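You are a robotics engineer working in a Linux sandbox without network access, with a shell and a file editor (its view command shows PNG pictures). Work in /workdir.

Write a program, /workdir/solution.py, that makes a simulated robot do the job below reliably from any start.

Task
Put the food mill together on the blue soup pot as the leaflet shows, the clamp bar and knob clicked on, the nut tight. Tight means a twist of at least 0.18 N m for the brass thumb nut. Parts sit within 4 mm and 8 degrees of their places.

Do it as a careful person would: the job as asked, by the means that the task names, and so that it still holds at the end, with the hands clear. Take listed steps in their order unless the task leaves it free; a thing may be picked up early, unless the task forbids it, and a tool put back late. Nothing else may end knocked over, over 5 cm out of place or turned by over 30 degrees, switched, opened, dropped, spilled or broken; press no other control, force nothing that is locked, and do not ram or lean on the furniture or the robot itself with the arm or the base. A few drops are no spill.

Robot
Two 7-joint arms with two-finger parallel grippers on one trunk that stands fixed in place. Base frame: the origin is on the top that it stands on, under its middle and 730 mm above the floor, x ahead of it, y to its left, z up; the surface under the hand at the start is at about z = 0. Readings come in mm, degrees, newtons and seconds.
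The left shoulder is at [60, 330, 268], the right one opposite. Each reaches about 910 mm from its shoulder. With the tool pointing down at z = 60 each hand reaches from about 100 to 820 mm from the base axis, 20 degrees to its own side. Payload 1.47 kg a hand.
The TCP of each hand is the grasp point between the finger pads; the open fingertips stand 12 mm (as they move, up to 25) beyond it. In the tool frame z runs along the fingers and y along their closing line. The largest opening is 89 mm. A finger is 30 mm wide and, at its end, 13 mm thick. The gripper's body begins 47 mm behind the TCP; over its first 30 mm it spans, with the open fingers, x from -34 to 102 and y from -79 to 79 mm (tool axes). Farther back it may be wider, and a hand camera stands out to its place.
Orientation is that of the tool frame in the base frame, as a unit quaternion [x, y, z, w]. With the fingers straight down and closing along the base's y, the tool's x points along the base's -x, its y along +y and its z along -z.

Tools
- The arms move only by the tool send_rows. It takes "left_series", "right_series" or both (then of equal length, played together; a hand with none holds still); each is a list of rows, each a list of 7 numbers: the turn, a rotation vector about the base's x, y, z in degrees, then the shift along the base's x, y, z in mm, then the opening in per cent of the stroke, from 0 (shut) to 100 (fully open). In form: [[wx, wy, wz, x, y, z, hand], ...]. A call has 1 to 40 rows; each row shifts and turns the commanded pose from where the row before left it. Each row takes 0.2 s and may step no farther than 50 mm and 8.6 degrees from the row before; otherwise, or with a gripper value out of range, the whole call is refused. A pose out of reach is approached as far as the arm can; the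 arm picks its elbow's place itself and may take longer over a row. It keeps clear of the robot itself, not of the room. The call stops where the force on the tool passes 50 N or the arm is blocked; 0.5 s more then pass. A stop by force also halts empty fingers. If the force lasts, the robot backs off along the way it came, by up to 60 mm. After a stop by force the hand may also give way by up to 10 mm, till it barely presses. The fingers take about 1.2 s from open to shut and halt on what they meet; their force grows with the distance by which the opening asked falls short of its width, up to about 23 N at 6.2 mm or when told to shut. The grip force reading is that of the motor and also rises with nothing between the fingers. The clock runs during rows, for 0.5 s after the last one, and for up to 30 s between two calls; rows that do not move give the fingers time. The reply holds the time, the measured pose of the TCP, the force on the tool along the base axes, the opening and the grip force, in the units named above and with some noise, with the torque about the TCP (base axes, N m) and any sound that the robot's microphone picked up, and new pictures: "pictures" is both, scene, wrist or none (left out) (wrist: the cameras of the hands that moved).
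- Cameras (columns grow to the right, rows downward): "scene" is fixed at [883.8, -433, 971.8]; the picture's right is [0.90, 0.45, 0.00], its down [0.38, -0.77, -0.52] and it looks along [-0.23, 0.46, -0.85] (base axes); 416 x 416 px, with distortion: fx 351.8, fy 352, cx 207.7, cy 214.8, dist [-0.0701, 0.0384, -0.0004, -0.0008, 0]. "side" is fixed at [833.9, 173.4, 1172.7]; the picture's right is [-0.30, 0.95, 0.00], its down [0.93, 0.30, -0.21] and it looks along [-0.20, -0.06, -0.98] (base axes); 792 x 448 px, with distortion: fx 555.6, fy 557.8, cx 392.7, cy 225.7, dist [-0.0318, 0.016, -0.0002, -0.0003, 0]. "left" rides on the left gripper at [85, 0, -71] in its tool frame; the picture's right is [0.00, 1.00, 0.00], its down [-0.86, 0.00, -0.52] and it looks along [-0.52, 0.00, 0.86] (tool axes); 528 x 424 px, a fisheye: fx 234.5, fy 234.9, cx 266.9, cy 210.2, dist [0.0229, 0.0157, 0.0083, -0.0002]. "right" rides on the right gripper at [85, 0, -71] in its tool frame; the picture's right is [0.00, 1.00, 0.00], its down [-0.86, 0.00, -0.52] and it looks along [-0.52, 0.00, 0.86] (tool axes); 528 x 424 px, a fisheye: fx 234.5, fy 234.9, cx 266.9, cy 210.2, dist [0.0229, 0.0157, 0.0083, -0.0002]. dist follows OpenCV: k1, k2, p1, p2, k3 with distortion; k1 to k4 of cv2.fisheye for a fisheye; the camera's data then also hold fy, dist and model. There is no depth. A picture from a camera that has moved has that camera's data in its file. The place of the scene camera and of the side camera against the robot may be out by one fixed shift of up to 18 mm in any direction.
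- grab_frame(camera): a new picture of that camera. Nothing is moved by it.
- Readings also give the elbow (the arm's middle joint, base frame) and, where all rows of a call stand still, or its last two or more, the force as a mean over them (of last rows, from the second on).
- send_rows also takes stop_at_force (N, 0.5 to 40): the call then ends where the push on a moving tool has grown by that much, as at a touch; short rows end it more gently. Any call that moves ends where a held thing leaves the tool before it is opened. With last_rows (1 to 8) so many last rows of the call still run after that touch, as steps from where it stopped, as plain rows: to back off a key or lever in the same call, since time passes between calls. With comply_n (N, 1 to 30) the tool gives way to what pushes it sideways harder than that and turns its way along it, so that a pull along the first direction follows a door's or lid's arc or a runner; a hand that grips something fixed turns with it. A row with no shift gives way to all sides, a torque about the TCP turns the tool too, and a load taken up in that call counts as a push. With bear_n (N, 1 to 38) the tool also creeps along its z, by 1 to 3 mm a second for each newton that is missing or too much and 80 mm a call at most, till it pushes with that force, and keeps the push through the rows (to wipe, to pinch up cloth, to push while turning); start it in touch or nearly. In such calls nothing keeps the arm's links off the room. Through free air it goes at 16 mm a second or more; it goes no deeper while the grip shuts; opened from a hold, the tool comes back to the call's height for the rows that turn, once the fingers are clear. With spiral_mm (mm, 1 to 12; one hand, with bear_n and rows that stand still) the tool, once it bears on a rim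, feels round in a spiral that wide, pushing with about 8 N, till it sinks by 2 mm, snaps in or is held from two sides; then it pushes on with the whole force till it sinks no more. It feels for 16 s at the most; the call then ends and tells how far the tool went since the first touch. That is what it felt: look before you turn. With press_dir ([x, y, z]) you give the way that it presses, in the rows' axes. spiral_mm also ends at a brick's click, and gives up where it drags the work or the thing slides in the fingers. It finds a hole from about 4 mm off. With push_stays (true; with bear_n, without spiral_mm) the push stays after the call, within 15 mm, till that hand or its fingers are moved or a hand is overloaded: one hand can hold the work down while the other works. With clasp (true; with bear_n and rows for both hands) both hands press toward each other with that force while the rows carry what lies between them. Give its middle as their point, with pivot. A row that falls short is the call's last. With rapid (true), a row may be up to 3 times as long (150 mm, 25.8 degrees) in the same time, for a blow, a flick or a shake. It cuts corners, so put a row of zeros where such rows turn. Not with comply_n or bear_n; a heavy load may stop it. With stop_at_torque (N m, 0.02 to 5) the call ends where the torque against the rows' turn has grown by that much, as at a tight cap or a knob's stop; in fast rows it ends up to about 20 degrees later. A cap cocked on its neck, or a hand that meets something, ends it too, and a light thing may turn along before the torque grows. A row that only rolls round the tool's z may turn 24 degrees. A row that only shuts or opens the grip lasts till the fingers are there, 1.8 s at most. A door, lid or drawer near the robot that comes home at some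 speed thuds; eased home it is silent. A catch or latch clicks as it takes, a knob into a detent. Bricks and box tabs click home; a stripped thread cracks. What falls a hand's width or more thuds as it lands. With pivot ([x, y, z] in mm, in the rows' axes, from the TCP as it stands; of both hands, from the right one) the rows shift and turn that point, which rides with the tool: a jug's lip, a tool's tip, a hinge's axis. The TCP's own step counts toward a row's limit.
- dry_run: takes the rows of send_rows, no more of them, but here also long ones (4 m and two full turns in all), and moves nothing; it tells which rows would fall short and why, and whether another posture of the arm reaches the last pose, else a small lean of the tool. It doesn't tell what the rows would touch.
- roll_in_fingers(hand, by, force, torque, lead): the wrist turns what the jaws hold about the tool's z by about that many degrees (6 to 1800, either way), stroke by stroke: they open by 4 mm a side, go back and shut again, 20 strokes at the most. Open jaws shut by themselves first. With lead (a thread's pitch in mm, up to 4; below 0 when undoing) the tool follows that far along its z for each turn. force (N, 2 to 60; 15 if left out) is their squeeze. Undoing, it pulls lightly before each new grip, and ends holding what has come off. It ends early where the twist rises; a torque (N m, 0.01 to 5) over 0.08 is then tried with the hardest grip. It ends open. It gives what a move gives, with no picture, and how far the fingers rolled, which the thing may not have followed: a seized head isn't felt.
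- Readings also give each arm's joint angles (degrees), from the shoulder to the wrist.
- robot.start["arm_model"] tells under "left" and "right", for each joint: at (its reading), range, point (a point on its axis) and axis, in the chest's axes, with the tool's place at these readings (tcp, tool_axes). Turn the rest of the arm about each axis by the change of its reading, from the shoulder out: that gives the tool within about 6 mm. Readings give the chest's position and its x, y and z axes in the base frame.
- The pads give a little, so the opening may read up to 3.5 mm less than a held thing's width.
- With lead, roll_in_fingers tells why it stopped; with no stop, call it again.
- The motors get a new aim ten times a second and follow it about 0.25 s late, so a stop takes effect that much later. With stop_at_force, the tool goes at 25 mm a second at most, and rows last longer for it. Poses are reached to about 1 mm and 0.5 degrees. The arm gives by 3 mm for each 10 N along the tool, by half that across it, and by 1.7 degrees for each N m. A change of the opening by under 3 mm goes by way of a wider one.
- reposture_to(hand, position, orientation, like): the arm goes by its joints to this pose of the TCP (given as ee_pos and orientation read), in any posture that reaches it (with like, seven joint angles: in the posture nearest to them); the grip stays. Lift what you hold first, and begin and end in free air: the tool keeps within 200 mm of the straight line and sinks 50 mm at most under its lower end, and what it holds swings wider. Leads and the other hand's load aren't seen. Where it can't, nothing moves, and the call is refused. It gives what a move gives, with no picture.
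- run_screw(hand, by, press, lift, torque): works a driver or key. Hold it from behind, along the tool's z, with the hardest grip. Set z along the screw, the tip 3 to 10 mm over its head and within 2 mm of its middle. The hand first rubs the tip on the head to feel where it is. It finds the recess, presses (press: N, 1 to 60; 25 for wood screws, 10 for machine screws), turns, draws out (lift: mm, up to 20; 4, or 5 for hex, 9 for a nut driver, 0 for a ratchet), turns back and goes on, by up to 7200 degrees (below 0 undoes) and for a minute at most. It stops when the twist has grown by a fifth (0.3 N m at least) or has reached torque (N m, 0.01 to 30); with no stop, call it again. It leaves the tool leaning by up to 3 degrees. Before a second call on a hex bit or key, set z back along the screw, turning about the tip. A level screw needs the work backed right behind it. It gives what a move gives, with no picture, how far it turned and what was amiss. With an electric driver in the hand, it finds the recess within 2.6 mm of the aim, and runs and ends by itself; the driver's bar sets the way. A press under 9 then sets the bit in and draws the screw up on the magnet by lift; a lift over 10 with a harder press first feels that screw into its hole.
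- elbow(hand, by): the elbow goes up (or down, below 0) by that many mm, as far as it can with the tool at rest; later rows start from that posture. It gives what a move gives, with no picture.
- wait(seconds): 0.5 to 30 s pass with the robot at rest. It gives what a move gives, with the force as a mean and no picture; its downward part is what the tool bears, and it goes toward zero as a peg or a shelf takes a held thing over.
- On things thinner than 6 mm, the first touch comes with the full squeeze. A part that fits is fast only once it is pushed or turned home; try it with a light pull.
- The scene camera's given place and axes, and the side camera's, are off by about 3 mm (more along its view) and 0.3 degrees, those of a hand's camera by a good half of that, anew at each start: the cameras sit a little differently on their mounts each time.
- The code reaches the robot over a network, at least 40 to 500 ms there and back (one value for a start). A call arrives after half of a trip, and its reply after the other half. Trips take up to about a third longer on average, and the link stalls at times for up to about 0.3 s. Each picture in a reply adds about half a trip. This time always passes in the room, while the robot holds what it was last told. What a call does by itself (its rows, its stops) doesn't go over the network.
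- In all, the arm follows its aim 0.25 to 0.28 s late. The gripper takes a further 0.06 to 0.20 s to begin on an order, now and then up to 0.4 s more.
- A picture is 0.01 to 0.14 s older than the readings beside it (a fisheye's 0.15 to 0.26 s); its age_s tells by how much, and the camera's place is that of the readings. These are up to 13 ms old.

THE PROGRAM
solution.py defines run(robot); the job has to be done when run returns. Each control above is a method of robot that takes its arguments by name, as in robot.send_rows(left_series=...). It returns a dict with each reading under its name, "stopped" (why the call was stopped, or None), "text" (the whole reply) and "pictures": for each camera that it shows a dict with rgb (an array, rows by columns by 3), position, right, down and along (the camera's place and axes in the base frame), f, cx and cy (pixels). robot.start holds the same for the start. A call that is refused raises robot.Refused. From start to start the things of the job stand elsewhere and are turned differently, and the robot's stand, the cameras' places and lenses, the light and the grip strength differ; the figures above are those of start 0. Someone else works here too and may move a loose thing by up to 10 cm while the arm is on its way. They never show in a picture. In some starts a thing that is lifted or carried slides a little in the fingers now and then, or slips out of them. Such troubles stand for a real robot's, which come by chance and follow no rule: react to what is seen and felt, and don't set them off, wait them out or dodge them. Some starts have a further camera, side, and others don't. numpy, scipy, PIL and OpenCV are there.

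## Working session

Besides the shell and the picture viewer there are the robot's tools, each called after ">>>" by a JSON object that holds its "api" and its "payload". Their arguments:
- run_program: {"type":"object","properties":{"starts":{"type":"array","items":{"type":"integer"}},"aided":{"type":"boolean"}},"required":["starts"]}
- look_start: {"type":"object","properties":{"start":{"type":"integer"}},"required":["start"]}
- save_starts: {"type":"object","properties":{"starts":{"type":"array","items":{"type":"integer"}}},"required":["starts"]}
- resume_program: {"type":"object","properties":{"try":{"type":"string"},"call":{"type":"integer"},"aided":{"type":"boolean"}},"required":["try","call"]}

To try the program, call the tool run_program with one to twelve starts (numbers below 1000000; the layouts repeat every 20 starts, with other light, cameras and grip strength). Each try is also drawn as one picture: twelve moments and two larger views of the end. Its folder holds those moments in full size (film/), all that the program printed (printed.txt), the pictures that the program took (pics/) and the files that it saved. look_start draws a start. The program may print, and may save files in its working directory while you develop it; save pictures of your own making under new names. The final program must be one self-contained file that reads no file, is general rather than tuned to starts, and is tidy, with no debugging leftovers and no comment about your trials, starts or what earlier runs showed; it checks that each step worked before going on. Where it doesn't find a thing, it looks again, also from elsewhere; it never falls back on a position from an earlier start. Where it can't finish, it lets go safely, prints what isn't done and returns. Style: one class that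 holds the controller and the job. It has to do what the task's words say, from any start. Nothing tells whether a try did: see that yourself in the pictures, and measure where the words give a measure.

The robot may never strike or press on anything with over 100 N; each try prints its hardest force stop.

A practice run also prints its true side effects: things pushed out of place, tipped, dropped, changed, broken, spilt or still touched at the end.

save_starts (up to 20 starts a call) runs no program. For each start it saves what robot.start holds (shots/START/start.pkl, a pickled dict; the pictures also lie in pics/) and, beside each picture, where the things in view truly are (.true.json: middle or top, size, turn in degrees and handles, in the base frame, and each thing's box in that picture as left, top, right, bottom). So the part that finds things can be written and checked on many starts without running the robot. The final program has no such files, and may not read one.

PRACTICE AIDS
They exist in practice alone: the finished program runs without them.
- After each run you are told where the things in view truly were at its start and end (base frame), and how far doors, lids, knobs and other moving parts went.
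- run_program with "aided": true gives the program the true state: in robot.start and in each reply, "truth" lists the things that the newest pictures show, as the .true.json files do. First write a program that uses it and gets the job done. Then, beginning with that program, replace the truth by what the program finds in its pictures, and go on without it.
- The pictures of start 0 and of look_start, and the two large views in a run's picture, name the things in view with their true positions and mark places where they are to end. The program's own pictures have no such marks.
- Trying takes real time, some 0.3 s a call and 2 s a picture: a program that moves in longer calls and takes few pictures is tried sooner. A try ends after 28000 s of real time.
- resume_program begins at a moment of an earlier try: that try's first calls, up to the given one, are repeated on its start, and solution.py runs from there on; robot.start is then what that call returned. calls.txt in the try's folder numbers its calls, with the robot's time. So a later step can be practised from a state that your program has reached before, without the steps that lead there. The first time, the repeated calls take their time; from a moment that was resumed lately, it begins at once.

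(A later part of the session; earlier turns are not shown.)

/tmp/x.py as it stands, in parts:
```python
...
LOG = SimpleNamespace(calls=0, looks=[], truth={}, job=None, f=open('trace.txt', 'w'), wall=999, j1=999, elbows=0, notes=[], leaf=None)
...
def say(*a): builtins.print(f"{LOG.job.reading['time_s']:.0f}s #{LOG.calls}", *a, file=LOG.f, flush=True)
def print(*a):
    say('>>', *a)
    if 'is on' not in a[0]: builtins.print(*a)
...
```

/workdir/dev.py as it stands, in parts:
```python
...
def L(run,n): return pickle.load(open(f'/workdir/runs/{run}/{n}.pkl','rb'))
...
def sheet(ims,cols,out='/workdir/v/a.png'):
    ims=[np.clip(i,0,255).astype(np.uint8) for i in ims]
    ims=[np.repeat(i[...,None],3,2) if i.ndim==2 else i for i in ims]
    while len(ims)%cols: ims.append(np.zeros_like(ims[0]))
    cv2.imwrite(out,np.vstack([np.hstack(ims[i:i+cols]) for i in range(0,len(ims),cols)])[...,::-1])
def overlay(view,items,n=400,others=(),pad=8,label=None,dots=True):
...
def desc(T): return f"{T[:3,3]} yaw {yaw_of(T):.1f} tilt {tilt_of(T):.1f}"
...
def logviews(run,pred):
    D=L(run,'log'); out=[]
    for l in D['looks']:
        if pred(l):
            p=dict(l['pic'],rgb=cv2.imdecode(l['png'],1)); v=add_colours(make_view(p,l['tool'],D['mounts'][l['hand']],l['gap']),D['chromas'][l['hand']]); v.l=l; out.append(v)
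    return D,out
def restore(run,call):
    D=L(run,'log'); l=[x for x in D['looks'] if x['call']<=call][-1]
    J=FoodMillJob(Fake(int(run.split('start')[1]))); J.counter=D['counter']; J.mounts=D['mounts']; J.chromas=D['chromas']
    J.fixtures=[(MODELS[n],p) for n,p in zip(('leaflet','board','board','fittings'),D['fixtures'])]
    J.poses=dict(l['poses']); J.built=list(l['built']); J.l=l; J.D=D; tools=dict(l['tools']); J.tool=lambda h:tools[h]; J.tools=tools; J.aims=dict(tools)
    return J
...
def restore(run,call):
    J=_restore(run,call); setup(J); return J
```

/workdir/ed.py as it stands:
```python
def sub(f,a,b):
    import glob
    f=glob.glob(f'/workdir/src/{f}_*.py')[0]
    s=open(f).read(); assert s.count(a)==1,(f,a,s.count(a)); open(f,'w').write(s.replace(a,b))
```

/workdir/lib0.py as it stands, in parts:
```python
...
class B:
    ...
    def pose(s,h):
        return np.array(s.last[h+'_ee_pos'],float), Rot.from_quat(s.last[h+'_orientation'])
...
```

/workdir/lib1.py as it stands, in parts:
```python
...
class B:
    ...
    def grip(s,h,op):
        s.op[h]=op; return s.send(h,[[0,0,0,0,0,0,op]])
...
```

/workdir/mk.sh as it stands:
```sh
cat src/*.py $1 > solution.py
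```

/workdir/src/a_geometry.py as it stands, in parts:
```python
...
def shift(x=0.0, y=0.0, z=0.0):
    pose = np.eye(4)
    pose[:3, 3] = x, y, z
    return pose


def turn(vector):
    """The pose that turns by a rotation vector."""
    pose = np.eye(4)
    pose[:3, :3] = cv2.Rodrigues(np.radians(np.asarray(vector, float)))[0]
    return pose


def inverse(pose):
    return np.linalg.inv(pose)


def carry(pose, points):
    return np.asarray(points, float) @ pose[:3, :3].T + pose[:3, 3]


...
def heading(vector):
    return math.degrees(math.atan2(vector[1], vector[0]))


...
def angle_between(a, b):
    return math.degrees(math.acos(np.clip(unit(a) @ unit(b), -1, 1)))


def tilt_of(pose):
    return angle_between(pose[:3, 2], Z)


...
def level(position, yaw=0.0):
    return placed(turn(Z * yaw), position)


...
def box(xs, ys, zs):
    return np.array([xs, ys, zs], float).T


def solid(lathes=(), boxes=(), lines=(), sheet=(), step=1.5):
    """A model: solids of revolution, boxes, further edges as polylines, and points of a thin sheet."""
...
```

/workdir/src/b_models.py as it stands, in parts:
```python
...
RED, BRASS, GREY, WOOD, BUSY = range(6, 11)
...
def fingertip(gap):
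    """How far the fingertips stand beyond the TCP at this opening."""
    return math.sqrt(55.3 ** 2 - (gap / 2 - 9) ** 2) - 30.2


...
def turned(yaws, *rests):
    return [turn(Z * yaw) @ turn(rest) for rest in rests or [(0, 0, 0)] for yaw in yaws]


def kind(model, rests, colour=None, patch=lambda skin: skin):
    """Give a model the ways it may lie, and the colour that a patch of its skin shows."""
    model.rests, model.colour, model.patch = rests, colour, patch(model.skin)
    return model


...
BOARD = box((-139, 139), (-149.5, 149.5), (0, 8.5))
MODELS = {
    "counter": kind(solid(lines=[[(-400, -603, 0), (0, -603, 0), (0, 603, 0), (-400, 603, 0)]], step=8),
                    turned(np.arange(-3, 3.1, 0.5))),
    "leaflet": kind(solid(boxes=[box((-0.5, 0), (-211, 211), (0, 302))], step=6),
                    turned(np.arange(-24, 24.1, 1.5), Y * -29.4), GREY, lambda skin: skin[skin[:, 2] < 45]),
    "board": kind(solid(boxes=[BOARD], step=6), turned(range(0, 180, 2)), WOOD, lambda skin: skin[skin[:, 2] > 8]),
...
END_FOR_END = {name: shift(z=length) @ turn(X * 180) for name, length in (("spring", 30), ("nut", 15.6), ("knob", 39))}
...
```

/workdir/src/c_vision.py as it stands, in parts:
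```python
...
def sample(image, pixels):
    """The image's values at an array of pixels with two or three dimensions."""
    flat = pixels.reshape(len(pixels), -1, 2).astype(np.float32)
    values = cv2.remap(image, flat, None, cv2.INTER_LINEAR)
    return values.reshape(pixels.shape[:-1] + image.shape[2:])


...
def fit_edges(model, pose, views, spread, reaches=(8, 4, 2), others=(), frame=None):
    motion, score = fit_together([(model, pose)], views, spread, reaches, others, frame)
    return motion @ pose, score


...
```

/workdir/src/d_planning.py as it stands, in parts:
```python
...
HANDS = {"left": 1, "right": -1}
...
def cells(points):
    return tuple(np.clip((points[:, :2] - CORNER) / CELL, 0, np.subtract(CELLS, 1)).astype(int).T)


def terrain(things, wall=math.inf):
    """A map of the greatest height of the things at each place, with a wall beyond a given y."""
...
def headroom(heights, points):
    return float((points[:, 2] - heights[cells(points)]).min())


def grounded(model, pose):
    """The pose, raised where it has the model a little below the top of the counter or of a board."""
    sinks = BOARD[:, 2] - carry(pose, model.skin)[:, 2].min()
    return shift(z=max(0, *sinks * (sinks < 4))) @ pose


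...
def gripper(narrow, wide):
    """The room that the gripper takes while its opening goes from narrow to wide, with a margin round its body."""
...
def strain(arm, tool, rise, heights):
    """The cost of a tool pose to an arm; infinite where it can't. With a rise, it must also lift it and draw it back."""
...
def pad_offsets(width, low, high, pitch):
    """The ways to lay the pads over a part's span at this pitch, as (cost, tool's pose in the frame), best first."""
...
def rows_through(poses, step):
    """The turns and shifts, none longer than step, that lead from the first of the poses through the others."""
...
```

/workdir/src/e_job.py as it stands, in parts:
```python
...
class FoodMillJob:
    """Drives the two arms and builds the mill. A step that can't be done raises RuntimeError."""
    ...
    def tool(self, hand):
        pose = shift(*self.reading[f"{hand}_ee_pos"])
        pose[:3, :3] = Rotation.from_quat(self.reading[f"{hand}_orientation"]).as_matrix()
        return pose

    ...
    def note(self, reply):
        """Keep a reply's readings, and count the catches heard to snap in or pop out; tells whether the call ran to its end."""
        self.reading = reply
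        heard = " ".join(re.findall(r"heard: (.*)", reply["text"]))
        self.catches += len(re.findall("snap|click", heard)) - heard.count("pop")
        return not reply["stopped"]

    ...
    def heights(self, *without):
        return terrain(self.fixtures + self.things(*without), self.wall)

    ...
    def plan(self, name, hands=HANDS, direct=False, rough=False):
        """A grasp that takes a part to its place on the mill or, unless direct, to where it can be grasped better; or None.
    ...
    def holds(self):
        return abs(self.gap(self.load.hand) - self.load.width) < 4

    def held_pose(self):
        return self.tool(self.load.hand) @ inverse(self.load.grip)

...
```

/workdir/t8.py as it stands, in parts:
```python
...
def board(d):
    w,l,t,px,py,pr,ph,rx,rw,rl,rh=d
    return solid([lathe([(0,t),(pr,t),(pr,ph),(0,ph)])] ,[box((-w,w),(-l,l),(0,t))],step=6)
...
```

```bash
cd /workdir && cat > t57.py <<'E'
from dev import *
D,V=logviews('036_start15',lambda l: l['call'] in (406,413,422,437,442,451,466) and l['load'])
ims=[]
for v in V:
    l=v.l; model=MODELS['nut']; expected=v.tool@inverse(l['load']['grip'])
    frame = level(carry(v.tool, (0, 0, 12)), heading(v.tool[:3, 1]) - 90)
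    t=time.time(); fits=[]
    for dx,dz,a in itertools.product((0,-8,8),(0,-8,-16),(0,20,-20,40,-40)):
        slip=shift(dx,0,dz)@turn(Y*a)
        fits.append((*fit_edges(model, frame @ slip @ inverse(frame) @ expected, [v], (0.8, 0.4, 2.5, 1.5, 3, 3), (6, 4, 2, 2), frame=frame),(dx,dz,a)))
    f0=fits[0]; fits.sort(key=lambda f:-f[1])
    print(l['call'],f'{time.time()-t:.1f}s',round(f0[1],2),[(round(f[1],2),f[2],np.round(carry(f[0],model.middle)-l['truth']['nut']['centre'],1).tolist(),round(tilt_of(f[0]))) for f in fits[:3]],l['truth']['nut']['tilt'])
    ims.append(overlay(v,[(model,fits[0][0]),(model,f0[0])],350,pad=25,label=str(l['call'])))
sheet(ims,4)
E
python3 t57.py
```

```text
406 1.7s 0.75 [(0.75, (0, 0, 0), [-1.2, 2.1, 0.5], 4), (0.58, (-8, 0, 0), [0.7, -4.8, -2.0], 2), (0.4, (-8, -8, -40), [1.6, -7.2, -1.6], 41)] 4
413 1.3s 0.67 [(0.67, (0, 0, 0), [-1.1, 2.3, 0.6], 0), (0.41, (-8, -8, -20), [1.0, -6.2, -1.5], 22), (0.4, (8, 0, -20), [-3.2, 9.1, 5.1], 22)] 0
422 1.3s 0.69 [(0.69, (0, 0, 0), [-1.0, 1.6, -0.5], 1), (0.42, (-8, 0, -40), [1.8, -7.9, 5.8], 35), (0.41, (0, -8, -20), [-1.2, 0.9, -4.6], 20)] 0
437 0.9s 0.24 [(0.48, (-8, -8, 0), [0.6, -0.5, 14.4], 6), (0.48, (8, 0, -20), [-3.2, 13.4, 23.8], 21), (0.44, (8, 0, 0), [-3.2, 14.1, 19.9], 4)] 33
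442 1.0s 0.49 [(0.49, (0, 0, 0), [-2.3, 6.7, 16.2], 4), (0.47, (-8, 0, 0), [-0.3, -0.8, 14.3], 2), (0.43, (8, 0, 0), [-4.1, 14.1, 18.2], 5)] 33
451 1.6s 0.47 [(0.47, (0, 0, 0), [-1.0, 6.1, 16.2], 0), (0.45, (-8, 0, 0), [0.8, -1.4, 13.6], 2), (0.42, (8, -16, -40), [-3.3, 14.7, 4.8], 40)] 37
466 1.4s 0.46 [(0.46, (0, 0, 0), [-1.3, 5.9, 16.7], 1), (0.43, (0, 0, -20), [-1.5, 7.0, 22.5], 21), (0.4, (8, 0, 0), [-3.1, 13.4, 19.3], 2)] 37
```

View /workdir/v/a.png

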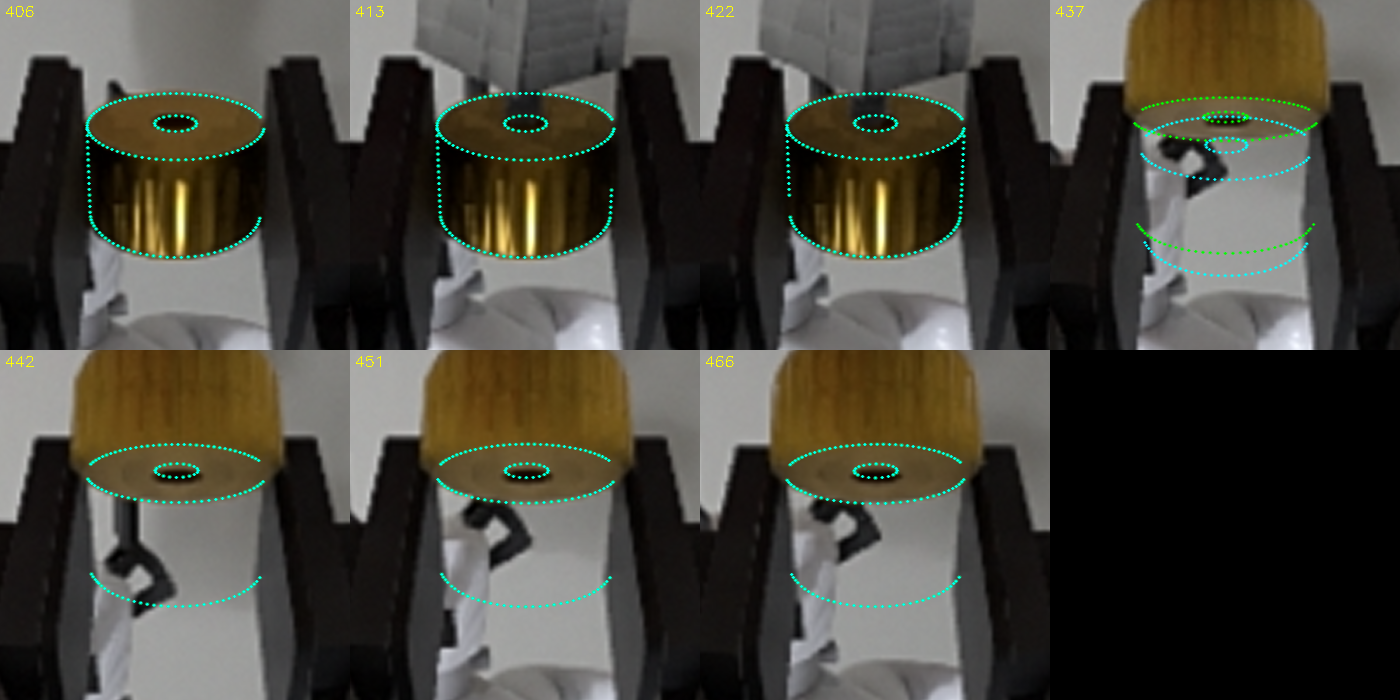

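```bash
cd /workdir && cat > e25.py <<'E'
from ed import sub
sub('d','''    """The ways to lay the pads over a part's span at this pitch, as (cost, tool's pose in the frame), best first."""
    tip = fingertip(width)
''','''    """The ways to lay the pads over a part's span at this pitch, as (cost, tool's pose in the frame), best first.

    Fingers that come from the side have to reach well past the axis, or a round part is squeezed out.
    """
    tip, margin = fingertip(width), 0.5 + 3.5 * math.sin(math.radians(pitch)) ** 2
''')
sub('d','''(z < tip - 0.5)''','''(z < tip - margin)''')
sub('d','''def grounded(model, pose):
    """The pose, raised where it has the model a little below the top of the counter or of a board."""
    sinks = BOARD[:, 2] - carry(pose, model.skin)[:, 2].min()
    return shift(z=max(0, *sinks * (sinks < 4))) @ pose
''','''def grounded(model, pose, boards):
    """The pose, raised where it has the model a little below the top of the counter or of a board."""
    sink = -headroom(cv2.erode(terrain(boards), np.ones((7, 7), np.uint8)), carry(pose, model.skin))
    return shift(z=sink * (0 < sink < 7)) @ pose
''')
sub('e','''grounded(model, pose)''','''grounded(model, pose, self.fixtures[1:3])''')
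sub('b','''BOARD = box((-139, 139), (-149.5, 149.5), (0, 8.5))
''','')
sub('b','''    "board": kind(solid(boxes=[BOARD], step=6), turned(range(0, 180, 2)), WOOD, lambda skin: skin[skin[:, 2] > 8]),''',
'''    "board": kind(solid(boxes=[box((-139, 139), (-149.5, 149.5), (0, 8.5))], step=6),
                  turned(range(0, 180, 2)), WOOD, lambda skin: skin[skin[:, 2] > 8]),''')
E
python3 e25.py; grep -n BOARD src/*; cat > t58.py <<'E'
# replan every logged pick with old and new planner
from dev import *
import re
from multiprocessing import Pool
def work(run):
    out=[]
    tr=open(f'runs/{run}/trace.txt').read()
    for m in re.finditer(r'#(\d+) APPROACH (\w+) (\w+) final=(\w+) cost ([\d.]+) w[\d.]+ gap [\d.]+ grip \[(.*?)\] pitch (\d+)',tr):
        call,name=int(m[1]),m[2]
        D=L(run,'log'); nxt=[l for l in D['looks'] if l['call']>call and l['load']]
        if not nxt or nxt[0]['load']['name']!=name or name=='hopper': continue
        J=restore(run,call); pose=nxt[0]['load']['pose']
        if name=='spring' and tilt_of(pose)>120: pose=pose@END_FOR_END[name]
        J.poses[name]=pose
        g=grounded(MODELS[name],shift(z=-3)@pose,J.fixtures[1:3])
        p=J.plan(name,[m[3]],direct=True) or J.plan(name)
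        same=p and round(angle_between(p.grip[:3,2],-Z))==int(m[7]) and str(bool(p.final))==m[4] and abs(p.cost-float(m[5]))<1.5
        out.append(f"{run} {name} t{tilt_of(pose):.0f} lift {g[2,3]-pose[2,3]+3:.1f} old {m[3]} {m[4]} {m[5]} p{m[7]} [{m[6]}] new "+(f"{p.hand} {p.final} {p.cost:.1f} p{angle_between(p.grip[:3,2],-Z):.0f} {np.round(p.grip[:3,3],1)}" if p else 'None')+('' if same else '  <<<'))
    return out
runs=[r.split('/')[1] for r in sorted(glob.glob('runs/03[1356]_*/log.pkl'))]
with Pool(4) as P:
    R=sum(P.map(work,runs),[])
print(len(R)); print('\n'.join(r for r in R if '<<<' in r))
import collections
print(collections.Counter(round(float(r.split('lift ')[1].split()[0])) for r in R))
E
nproc; time python3 t58.py
```

```text
2
144
031_start24 bar t3 lift 3.0 old left True 13.0 p0 [-0.   0.  33.4] new left True 21.9 p20 [ 3.2  5.5 40.8]  <<<
031_start24 crank t8 lift 3.0 old left True 11.1 p0 [ 0.  -0.  26.6] new left True 16.2 p0 [ 0.  -0.  26.6]  <<<
035_start45 crank t0 lift 3.0 old left True 17.4 p20 [ 62.  -11.1  32. ] new left True 10.5 p0 [-5.   0.  26.6]  <<<
035_start52 bar t0 lift 3.0 old left True 20.1 p20 [ 3.2  5.5 40.8] new left True 20.3 p10 [ 0.8  3.1 41.7]  <<<
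035_start58 spring t90 lift 3.0 old right False 33.2 p90 [-22.3  -6.   15. ] new right True 21.3 p45 [-20.2   0.   21.1]  <<<
035_start58 spring t90 lift 3.0 old right True 19.5 p45 [-20.9   0.   28.9] new right True 21.0 p45 [-20.2   0.   21.1]  <<<
036_start11 nut t90 lift 2.8 old right False 29.9 p90 [-23.1   0.    7.8] new None  <<<
036_start11 nut t89 lift 3.0 old right True 15.0 p56 [-16.7   0.   19.1] new right True 16.7 p66 [-17.    0.   15.4]  <<<
036_start11 nut t178 lift 0.0 old left False 36.9 p124 [-11.8  11.8  -3.5] new left False 40.6 p135 [-11.8  11.8  -1.8]  <<<
036_start11 nut t179 lift 0.0 old right False 40.3 p124 [-12.7 -12.7  -4.3] new left False 41.6 p135 [-11.8  11.8  -1.8]  <<<
036_start11 nut t176 lift 0.0 old right False 42.3 p148 [ 0.  14.9 -6.6] new right False 44.7 p148 [ 0.  14.9 -6.6]  <<<
036_start11 nut t90 lift 3.0 old right True 16.3 p56 [-17.9   0.   19.9] new right True 19.0 p66 [-18.4   0.   16. ]  <<<
036_start13 nut t180 lift 0.0 old right False 37.0 p124 [-11.8 -11.8  -3.5] new right False 40.2 p124 [-11.8 -11.8  -3.5]  <<<
036_start13 nut t177 lift 0.0 old right False 42.1 p135 [-13.3  13.3  -4. ] new right False 44.8 p148 [-10.5  10.5  -6.6]  <<<
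036_start13 nut t90 lift 3.0 old right True 16.5 p56 [-19.5   0.   14.9] new right True 18.2 p45 [-16.7   0.   17.4]  <<<
036_start15 nut t178 lift 0.0 old right False 55.7 p124 [-13.6  13.6  -5.1] new right False 58.5 p135 [12.6 12.6 -2.9]  <<<
036_start15 nut t175 lift 0.0 old right False 56.9 p124 [-13.6  13.6  -5.1] new right False 59.6 p148 [-10.5  10.5  -6.6]  <<<
036_start15 nut t88 lift 0.0 old right True 45.6 p66 [-24.5   0.   13.3] new right True 28.1 p90 [-20.1   0.   12.8]  <<<
Counter({3: 109, 0: 20, 2: 8, 1: 5, 4: 2})
real	5m43.766s
user	10m59.735s
sys	0m5.566s
```

```bash
cd /workdir && cat > t59.py <<'E'
from dev import *
run,call,name='036_start11',277,'nut'
D=L(run,'log'); nxt=[l for l in D['looks'] if l['call']>call and l['load']]
J=restore(run,call); pose=nxt[0]['load']['pose']; J.poses[name]=pose; print(desc(pose))
H=J.heights(name)
for pitch in (90,-90,66,56):
  for fr in (0,180):
    offs=pad_offsets(26.6,0,15.6,pitch); frame=turn(Z*fr)
    tool=pose@frame@offs[0][1]
    print(pitch,fr,desc(tool),[round(strain(J.arms[h],tool,60,H),1) for h in HANDS],[(round(c,1),round(headroom(H,carry(pose@frame@o,gripper(30.6,35.6).skin)),1)) for c,o in offs[:60:6]])
print(H[cells(np.array([[x,-359.,0] for x in range(670,730,4)]))])
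print(H[cells(np.array([[700,y,0] for y in range(-390,-330,4)]))])
print({k:desc(v) for k,v in J.poses.items()})
E
python3 t59.py
```

```text
[ 700.08 -358.79   13.53] yaw 91.5 tilt 90.4
90 0 [ 699.88 -351.14   -6.66] yaw 91.5 tilt 0.4 [inf, inf] [(np.float64(14.0), -215.5), (np.float64(14.8), -214.0), (np.float64(17.6), -215.5), (np.float64(17.7), -211.0)]
90 180 [ 699.87 -350.85   33.6 ] yaw -88.5 tilt 179.6 [inf, 0.0] [(np.float64(14.0), 0.3), (np.float64(14.8), -1.3), (np.float64(17.6), 0.2), (np.float64(17.7), -4.3)]
-90 0 [ 699.87 -350.85   33.6 ] yaw 91.5 tilt 179.6 [inf, 0.0] [(np.float64(14.0), 0.3), (np.float64(14.8), -1.2), (np.float64(17.6), 0.3), (np.float64(17.7), -4.2)]
-90 180 [ 699.88 -351.14   -6.66] yaw -88.5 tilt 0.4 [inf, inf] [(np.float64(14.0), -215.5), (np.float64(14.8), -213.9), (np.float64(17.6), -215.4), (np.float64(17.7), -210.9)]
66 0 [ 699.69 -344.14   -2.23] yaw 91.5 tilt 23.6 [inf, inf] [(np.float64(12.1), -210.4), (np.float64(12.9), -211.1), (np.float64(15.5), -207.8), (np.float64(16.2), -209.2)]
66 180 [ 699.68 -343.91   29.07] yaw -88.5 tilt 155.6 [inf, 1.0] [(np.float64(12.1), -8.2), (np.float64(12.9), -7.5), (np.float64(15.5), -10.9), (np.float64(16.2), -9.6)]
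56 0 [ 699.62 -341.52   -0.8 ] yaw 91.5 tilt 33.6 [inf, inf] [(np.float64(11.3), -198.6), (np.float64(12.1), -199.8), (np.float64(14.3), -204.1), (np.float64(15.6), -205.4)]
56 180 [ 699.61 -341.31   27.6 ] yaw -88.5 tilt 145.6 [inf, 1.4] [(np.float64(11.3), -9.8), (np.float64(12.1), -8.5), (np.float64(14.3), -4.1), (np.float64(15.6), -2.9)]
[8.5 8.5 0.  0.  0.  0.  0.  0.  0.  0.  0.  0.  0.  0.  0. ]
[0. 0. 0. 0. 0. 0. 0. 0. 0. 0. 0. 0. 0. 0. 0.]
{'pot': '[566.31  68.6   -0.16] yaw -0.0 tilt 0.0', 'hopper': '[566.04  69.27  70.87] yaw -15.1 tilt 0.2', 'disc': '[567.24  67.84  75.78] yaw -90.3 tilt 0.2', 'paddle': '[566.88  69.86  76.4 ] yaw -105.8 tilt 0.1', 'bar': '[566.27  69.42 130.65] yaw -15.1 tilt 0.9', 'knob': '[437.16  62.64  -0.76] yaw -0.0 tilt 6.2', 'crank': '[566.82  70.06 164.73] yaw -105.3 tilt 3.6', 'spring': '[566.42  69.15 108.25] yaw 165.1 tilt 0.9', 'nut': '[ 700.08 -358.79   13.53] yaw 91.5 tilt 90.4'}
```

```bash
cd /workdir && cat > e26.py <<'E'
from ed import sub
sub('d','''    Fingers that come from the side have to reach well past the axis, or a round part is squeezed out.
    """
    tip, margin = fingertip(width), 0.5 + 3.5 * math.sin(math.radians(pitch)) ** 2
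''','''    Fingers that come from the side should reach well past the axis, or a round part may be squeezed out.
    """
    tip, margin = fingertip(width), 0.5 + 4.5 * math.sin(math.radians(pitch)) ** 2
''')
sub('d','''        contact = 0.25 * np.sum((abs(x) < 14) & (z < tip - margin) & (z > tip - 40))
        if contact >= 7:
            options''','''        within = tip - z[(abs(x) < 14) & (z < tip - 0.5) & (z > tip - 40)]
        if 0.25 * len(within) >= 7:
            contact = 0.25 * np.minimum(within / margin, 1).sum()
            options''')
E
python3 e26.py; sed -i "s/runs\/03\[1356\]_\*/runs\/03[56]_*/; s/Pool(4)/Pool(2)/; s/if '<<<' in r))/if '<<<' in r or 'lift 0' in r or 'lift 1' in r))/" t58.py; time python3 t58.py
cat > exp16.py <<'E'


# practice only: drop chosen parts once, early in their first carry
import random
_tv = FoodMillJob.travel
def tv(s, hand, goal, raised=False, onward=()):
    if not hasattr(LOG, 'drop'):
        LOG.rng = random.Random(int(abs(s.robot.start['left_ee_pos'][0] * 10 + s.robot.start['right_ee_pos'][1] * 1000)))
        LOG.drop = set(LOG.rng.sample(['disc', 'paddle', 'spring', 'bar', 'crank', 'knob'], 3)); say('WILL DROP', LOG.drop)
    if s.load and s.load.name in LOG.drop and s.holds():
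        LOG.drop.discard(s.load.name)
        f = s.follow; state = dict(n=LOG.rng.choice([5, 7, 9, 12]))
        def follow(paths, step=20, **o):
            poses = paths.get(hand)
            if poses and state['n'] > 0:
                if len(poses) < state['n']:
                    state['n'] -= len(poses); return f(paths, step, **o)
                n = state['n']; state['n'] = 0
                rows = rows_through([s.aims[hand], *poses[:n + 1]], step)
                k = max(len(rows) - 3, 0)
                s.note(s.robot.send_rows(**{f'{hand}_series': [[*r, 0 if i < k else (s.load.width + 14) / 0.89] for i, r in enumerate(rows)][:40]}))
                s.aims[hand] = s.tool(hand); say('DROPPED', s.load.name, desc(s.held_pose()))
                s.opening[hand] = (s.load.width + 14) / 0.89; f({hand: []})
                return False
            return f(paths, step, **o)
        s.follow = follow
        try: return _tv(s, hand, goal, raised, onward)
        finally: del s.follow
    return _tv(s, hand, goal, raised, onward)
FoodMillJob.travel = tv
E
cat debug.py exp16.py > /tmp/x.py; sh mk.sh /tmp/x.py
```

```text
93
035_start42 paddle t2 lift 1.1 old left True 3.8 p0 [-0.  -0.  77.5] new left True 3.8 p0 [-0.  -0.  77.5]
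035_start42 nut t7 lift 0.0 old right True 8.0 p0 [ 0.  -0.  26.4] new right True 8.0 p0 [ 0.  -0.  26.4]
035_start42 nut t7 lift 0.0 old right True 8.0 p0 [ 0.  -0.  26.4] new right True 8.0 p0 [ 0.  -0.  26.4]
035_start42 nut t0 lift 0.0 old right True 7.0 p0 [ 0.   0.  24.9] new right True 7.0 p0 [ 0.   0.  24.9]
035_start42 nut t0 lift 0.0 old right True 7.7 p0 [-0.  -0.  26.4] new right True 7.7 p0 [-0.  -0.  26.4]
035_start42 nut t0 lift 0.0 old right True 7.0 p0 [-0.  -0.  24.9] new right True 7.0 p0 [-0.  -0.  24.9]
035_start42 nut t0 lift 0.0 old right True 8.6 p0 [ 0.  -0.  27.9] new right True 8.6 p0 [ 0.  -0.  27.9]
035_start42 nut t0 lift 0.0 old right True 7.7 p0 [-0.  -5.  24.9] new right True 7.7 p0 [-0.  -5.  24.9]
035_start42 nut t0 lift 0.0 old right True 8.6 p0 [ 0.  -0.  27.9] new right True 8.6 p0 [ 0.  -0.  27.9]
035_start42 nut t0 lift 0.0 old right True 6.8 p0 [ 0.  -0.  23.4] new right True 6.8 p0 [ 0.  -0.  23.4]
035_start42 nut t0 lift 0.0 old right True 8.5 p0 [ 0.   5.  26.4] new right True 8.5 p0 [ 0.   5.  26.4]
035_start45 paddle t0 lift 1.9 old left True 3.8 p0 [ 0.  -0.  77.5] new left True 3.8 p0 [ 0.  -0.  77.5]
035_start45 crank t0 lift 3.0 old left True 17.4 p20 [ 62.  -11.1  32. ] new left True 10.5 p0 [-5.   0.  26.6]  <<<
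035_start48 paddle t0 lift 0.0 old left True 3.9 p0 [ 0.  -0.  77.5] new left True 3.9 p0 [ 0.  -0.  77.5]
035_start52 paddle t0 lift 1.5 old left True 8.5 p10 [ 0.7  1.2 78.9] new left True 8.4 p10 [ 0.7  1.2 78.9]
035_start58 paddle t0 lift 1.6 old left True 5.8 p10 [ 1.2  0.7 78.9] new left True 5.8 p10 [ 1.2  0.7 78.9]
035_start58 spring t90 lift 3.0 old right False 33.2 p90 [-22.3  -6.   15. ] new right True 20.5 p45 [-20.2   0.   21.1]  <<<
036_start11 paddle t0 lift 1.6 old left True 4.6 p0 [ 0.  -0.  77.5] new left True 4.6 p0 [ 0.  -0.  77.5]
036_start11 nut t90 lift 2.8 old right False 29.9 p90 [-23.1   0.    7.8] new right False 34.5 p90 [-21.6   0.    7.8]  <<<
036_start11 nut t178 lift 0.0 old left False 36.9 p124 [-11.8  11.8  -3.5] new left False 39.2 p124 [-11.8  11.8  -3.5]  <<<
036_start11 nut t179 lift 0.0 old right False 40.3 p124 [-12.7 -12.7  -4.3] new left False 41.1 p135 [-11.8  11.8  -1.8]  <<<
036_start11 nut t176 lift 0.0 old right False 42.3 p148 [ 0.  14.9 -6.6] new right False 43.9 p148 [ 0.  14.9 -6.6]  <<<
036_start11 nut t90 lift 3.0 old right True 16.3 p56 [-17.9   0.   19.9] new right True 17.4 p66 [-18.4   0.   16. ]  <<<
036_start13 nut t180 lift 0.0 old right False 37.0 p124 [-11.8 -11.8  -3.5] new right False 38.5 p124 [-11.8 -11.8  -3.5]  <<<
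036_start13 nut t85 lift 0.0 old left False 41.4 p124 [-22.3   0.    4.8] new left False 42.0 p124 [-21.    0.    5.7]
036_start13 nut t177 lift 0.0 old right False 42.1 p135 [-13.3  13.3  -4. ] new right False 44.0 p135 [-13.3  13.3  -4. ]  <<<
036_start13 nut t90 lift 3.0 old right True 16.5 p56 [-19.5   0.   14.9] new right True 17.7 p45 [-16.7   0.   17.4]  <<<
036_start15 nut t0 lift 1.3 old left True 13.0 p20 [ 2.1 -2.1 28.7] new left True 13.1 p20 [ 2.1 -2.1 28.7]
036_start15 nut t178 lift 0.0 old right False 55.7 p124 [-13.6  13.6  -5.1] new right False 57.1 p135 [12.6 12.6 -2.9]  <<<
036_start15 nut t175 lift 0.0 old right False 56.9 p124 [-13.6  13.6  -5.1] new right False 58.7 p135 [-11.6 -11.6  -8.6]  <<<
036_start15 nut t88 lift 0.0 old right True 45.6 p66 [-24.5   0.   13.3] new right True 27.6 p90 [-18.6   0.   12.8]  <<<
Counter({3: 63, 0: 20, 2: 6, 1: 2, 4: 2})
real	4m54.604s
user	7m22.046s
sys	0m3.345s
```

>>> {"api": "run_program", "payload": {"starts": [36,37,39,22,26], "aided": true}}

```text
start 36: the program ran to its end; ended at 1627 s after 796 calls; force stops 0; side effects: none; picture: runs/037_start36/film.png
truly, at the start (base frame, mm): enamel soup pot middle [504.0, 54.0, 45.0], turned -94.0 degrees; mill hopper middle [491.0, -271.0, 44.0], turned -6.0 degrees; sieve disc middle [523.0, 467.0, 22.0], turned 92.0 degrees; mill paddle middle [336.0, 496.0, 58.0], turned 0.0 degrees; coil spring middle [642.0, -51.0, 15.0], turned -107.0 degrees; crank arm middle [718.0, -32.0, 15.0], turned -95.0 degrees; clamp bar middle [610.0, 275.0, 20.0], turned -30.0 degrees; brass thumb nut middle [366.0, 140.0, 8.0], turned -140.0 degrees; crank knob middle [543.0, -448.0, 19.0], turned -141.0 degrees; beech board middle [538.0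, -260.0, 5.0], turned 82.0 degrees; beech board middle [509.0, 390.0, 15.0], turned 88.0 degrees; leaflet middle [229.0, 141.0, 133.0], turned 92.0 degrees
truly, at the end (base frame, mm): enamel soup pot middle [505.0, 46.0, 45.0], turned -95.0 degrees; mill hopper middle [544.0, 43.0, 105.0], turned -3.0 degrees; sieve disc middle [504.0, 45.0, 87.0], turned 87.0 degrees; mill paddle middle [503.0, 45.0, 133.0], turned -97.0 degrees; coil spring middle [503.0, 45.0, 124.0], turned -119.0 degrees; crank arm middle [502.0, 15.0, 180.0], turned -92.0 degrees; clamp bar middle [504.0, 45.0, 147.0], turned 177.0 degrees; brass thumb nut middle [503.0, 45.0, 187.0], turned 120.0 degrees; crank knob middle [501.0, -17.0, 189.0], turned 176.0 degrees; beech board middle [509.0, 390.0, 15.0], turned 88.0 degrees; beech board middle [538.0, -260.0, 5.0], turned 82.0 degrees
The bar slipped out of the fingers.
The crank slipped out of the fingers.
The nut is tight.
The knob slipped out of the fingers.
The food mill is put together.

start 37: the program ran to its end; ended at 1257 s after 563 calls; force stops 0; side effects: none; picture: runs/037_start37/film.png
truly, at the start (base frame, mm): enamel soup pot middle [583.0, -75.0, 45.0], turned 6.0 degrees; mill hopper middle [551.0, -495.0, 44.0], turned -93.0 degrees; sieve disc middle [468.0, 126.0, 22.0], turned -114.0 degrees; mill paddle middle [427.0, 278.0, 65.0], turned -89.0 degrees; coil spring middle [706.0, -478.0, 15.0], turned 41.0 degrees; crank arm middle [685.0, 142.0, 24.0], turned -4.0 degrees; clamp bar middle [603.0, 341.0, 25.0], turned -34.0 degrees; brass thumb nut middle [371.0, -122.0, 8.0], turned -128.0 degrees; crank knob middle [684.0, 52.0, 19.0], turned -106.0 degrees; beech board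 middle [519.0, -367.0, 5.0], turned 87.0 degrees; leaflet middle [225.0, -2.0, 133.0], turned 90.0 degrees; beech board middle [547.0, 265.0, 15.0], turned 98.0 degrees
truly, at the end (base frame, mm): enamel soup pot middle [582.0, -75.0, 45.0], turned 6.0 degrees; mill hopper middle [543.0, -62.0, 105.0], turned 162.0 degrees; sieve disc middle [582.0, -75.0, 87.0], turned -120.0 degrees; mill paddle middle [583.0, -75.0, 133.0], turned 71.0 degrees; coil spring middle [583.0, -75.0, 124.0], turned 54.0 degrees; crank arm middle [590.0, -45.0, 180.0], turned 76.0 degrees; clamp bar middle [582.0, -74.0, 147.0], turned -17.0 degrees; brass thumb nut middle [583.0, -75.0, 187.0], turned 108.0 degrees; crank knob middle [597.0, -15.0, 189.0], turned -92.0 degrees; beech board middle [519.0, -367.0, 5.0], turned 87.0 degrees; beech board middle [547.0, 265.0, 15.0], turned 98.0 degrees
The spring slipped out of the fingers.
The bar slipped out of the fingers.
The nut is tight.
The knob slipped out of the fingers.
The food mill is put together.

start 39: the program ran to its end; ended at 1515 s after 609 calls; force stops 0; side effects: none; picture: runs/037_start39/film.png
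truly, at the start (base frame, mm): enamel soup pot middle [506.0, 32.0, 45.0], turned -58.0 degrees; mill hopper middle [512.0, -368.0, 44.0], turned -133.0 degrees; sieve disc middle [464.0, 217.0, 22.0], turned 76.0 degrees; mill paddle middle [456.0, 459.0, 65.0], turned 108.0 degrees; coil spring middle [664.0, 128.0, 15.0], turned 68.0 degrees; crank arm middle [669.0, 392.0, 24.0], turned -81.0 degrees; clamp bar middle [584.0, 324.0, 25.0], turned 96.0 degrees; brass thumb nut middle [637.0, 53.0, 8.0], turned 83.0 degrees; crank knob middle [701.0, -382.0, 19.0], turned 55.0 degrees; leaflet middle [229.0, 29.0, 133.0], turned 101.0 degrees; beech board middle [539.0, 320.0, 15.0], turned 96.0 degrees; beech board middle [528.0, -258.0, 5.0], turned 89.0 degrees
truly, at the end (base frame, mm): enamel soup pot middle [506.0, 32.0, 45.0], turned -58.0 degrees; mill hopper middle [468.0, 19.0, 105.0], turned -162.0 degrees; sieve disc middle [506.0, 31.0, 87.0], turned 68.0 degrees; mill paddle middle [507.0, 31.0, 133.0], turned 109.0 degrees; coil spring middle [552.0, 16.0, 103.0], turned -21.0 degrees; crank arm middle [669.0, 392.0, 24.0], turned -81.0 degrees; clamp bar middle [584.0, 324.0, 25.0], turned 96.0 degrees; brass thumb nut middle [637.0, 53.0, 8.0], turned 83.0 degrees; crank knob middle [701.0, -382.0, 19.0], turned 55.0 degrees; beech board middle [528.0, -258.0, 5.0], turned 89.0 degrees; beech board middle [539.0, 320.0, 15.0], turned 96.0 degrees
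The disc slipped out of the fingers.
The spring slipped out of the fingers.
Stopped: the spring won't go in its place. Not done: putting the spring on, putting the bar on, putting the crank on, putting the nut on, putting the knob on, tightening the nut, setting the mill true.

start 22: the program ran to its end; ended at 335 s after 106 calls; force stops 0; side effects: none; picture: runs/037_start22/film.png
truly, at the start (base frame, mm): enamel soup pot middle [498.0, -75.0, 45.0], turned 96.0 degrees; mill hopper middle [469.0, -352.0, 44.0], turned -96.0 degrees; sieve disc middle [535.0, 110.0, 22.0], turned -156.0 degrees; mill paddle middle [410.0, 339.0, 66.0], turned 59.0 degrees; coil spring middle [647.0, -301.0, 24.0], turned -159.0 degrees; crank arm middle [679.0, 8.0, 15.0], turned -153.0 degrees; clamp bar middle [642.0, 345.0, 20.0], turned 3.0 degrees; brass thumb nut middle [651.0, -461.0, 14.0], turned -100.0 degrees; crank knob middle [628.0, -91.0, 19.0], turned -161.0 degrees; beech board middle [515.0, -347.0, 5.0], turned 84.0 degrees; leaflet middle [204.0, -51.0, 133.0], turned 95.0 degrees; beech board middle [533.0, 253.0, 15.0], turned 91.0 degrees
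truly, at the end (base frame, mm): enamel soup pot middle [498.0, -75.0, 45.0], turned 96.0 degrees; mill hopper middle [460.0, -86.0, 105.0], turned -163.0 degrees; sieve disc middle [495.0, 68.0, 13.0], turned 172.0 degrees; mill paddle middle [410.0, 339.0, 66.0], turned 59.0 degrees; coil spring middle [647.0, -301.0, 24.0], turned -159.0 degrees; crank arm middle [679.0, 8.0, 15.0], turned -153.0 degrees; clamp bar middle [642.0, 345.0, 20.0], turned 3.0 degrees; brass thumb nut middle [651.0, -461.0, 14.0], turned -100.0 degrees; crank knob middle [628.0, -91.0, 19.0], turned -161.0 degrees; beech board middle [515.0, -347.0, 5.0], turned 84.0 degrees; beech board middle [533.0, 253.0, 15.0], turned 91.0 degrees
The disc slipped out of the fingers.
Stopped: there is no way to grasp the disc. Not done: putting the disc on, putting the paddle on, putting the spring on, putting the bar on, putting the crank on, putting the nut on, putting the knob on, tightening the nut, setting the mill true.

start 26: the program ran to its end; ended at 1875 s after 820 calls; force stops 0; side effects: none; picture: runs/037_start26/film.png
truly, at the start (base frame, mm): enamel soup pot middle [669.0, -30.0, 45.0], turned -112.0 degrees; mill hopper middle [485.0, -350.0, 44.0], turned -90.0 degrees; sieve disc middle [467.0, 186.0, 22.0], turned 88.0 degrees; mill paddle middle [406.0, 387.0, 65.0], turned 76.0 degrees; coil spring middle [474.0, -140.0, 15.0], turned 61.0 degrees; crank arm middle [527.0, 37.0, 15.0], turned 75.0 degrees; clamp bar middle [579.0, 258.0, 25.0], turned 88.0 degrees; brass thumb nut middle [520.0, -41.0, 8.0], turned 50.0 degrees; crank knob middle [586.0, -164.0, 13.0], turned 14.0 degrees; beech board middle [534.0, 259.0, 15.0], turned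 88.0 degrees; leaflet middle [236.0, -44.0, 133.0], turned 81.0 degrees; beech board middle [530.0, -340.0, 5.0], turned 90.0 degrees
truly, at the end (base frame, mm): enamel soup pot middle [669.0, -30.0, 45.0], turned -112.0 degrees; mill hopper middle [634.0, -49.0, 105.0], turned -150.0 degrees; sieve disc middle [670.0, -31.0, 87.0], turned 85.0 degrees; mill paddle middle [670.0, -30.0, 133.0], turned 120.0 degrees; coil spring middle [669.0, -31.0, 124.0], turned 28.0 degrees; crank arm middle [462.0, -35.0, 8.0], turned 70.0 degrees; clamp bar middle [669.0, -29.0, 147.0], turned 30.0 degrees; brass thumb nut middle [520.0, -43.0, 8.0], turned 50.0 degrees; crank knob middle [586.0, -164.0, 13.0], turned 14.0 degrees; beech board middle [530.0, -340.0, 5.0], turned 90.0 degrees; beech board middle [534.0, 259.0, 15.0], turned 88.0 degrees
The disc slipped out of the fingers.
The bar slipped out of the fingers.
The bar slipped out of the fingers.
The crank slipped out of the fingers.
Stopped: the crank won't go in its place. Not done: putting the crank on, putting the nut on, putting the knob on, tightening the nut, setting the mill true.
```

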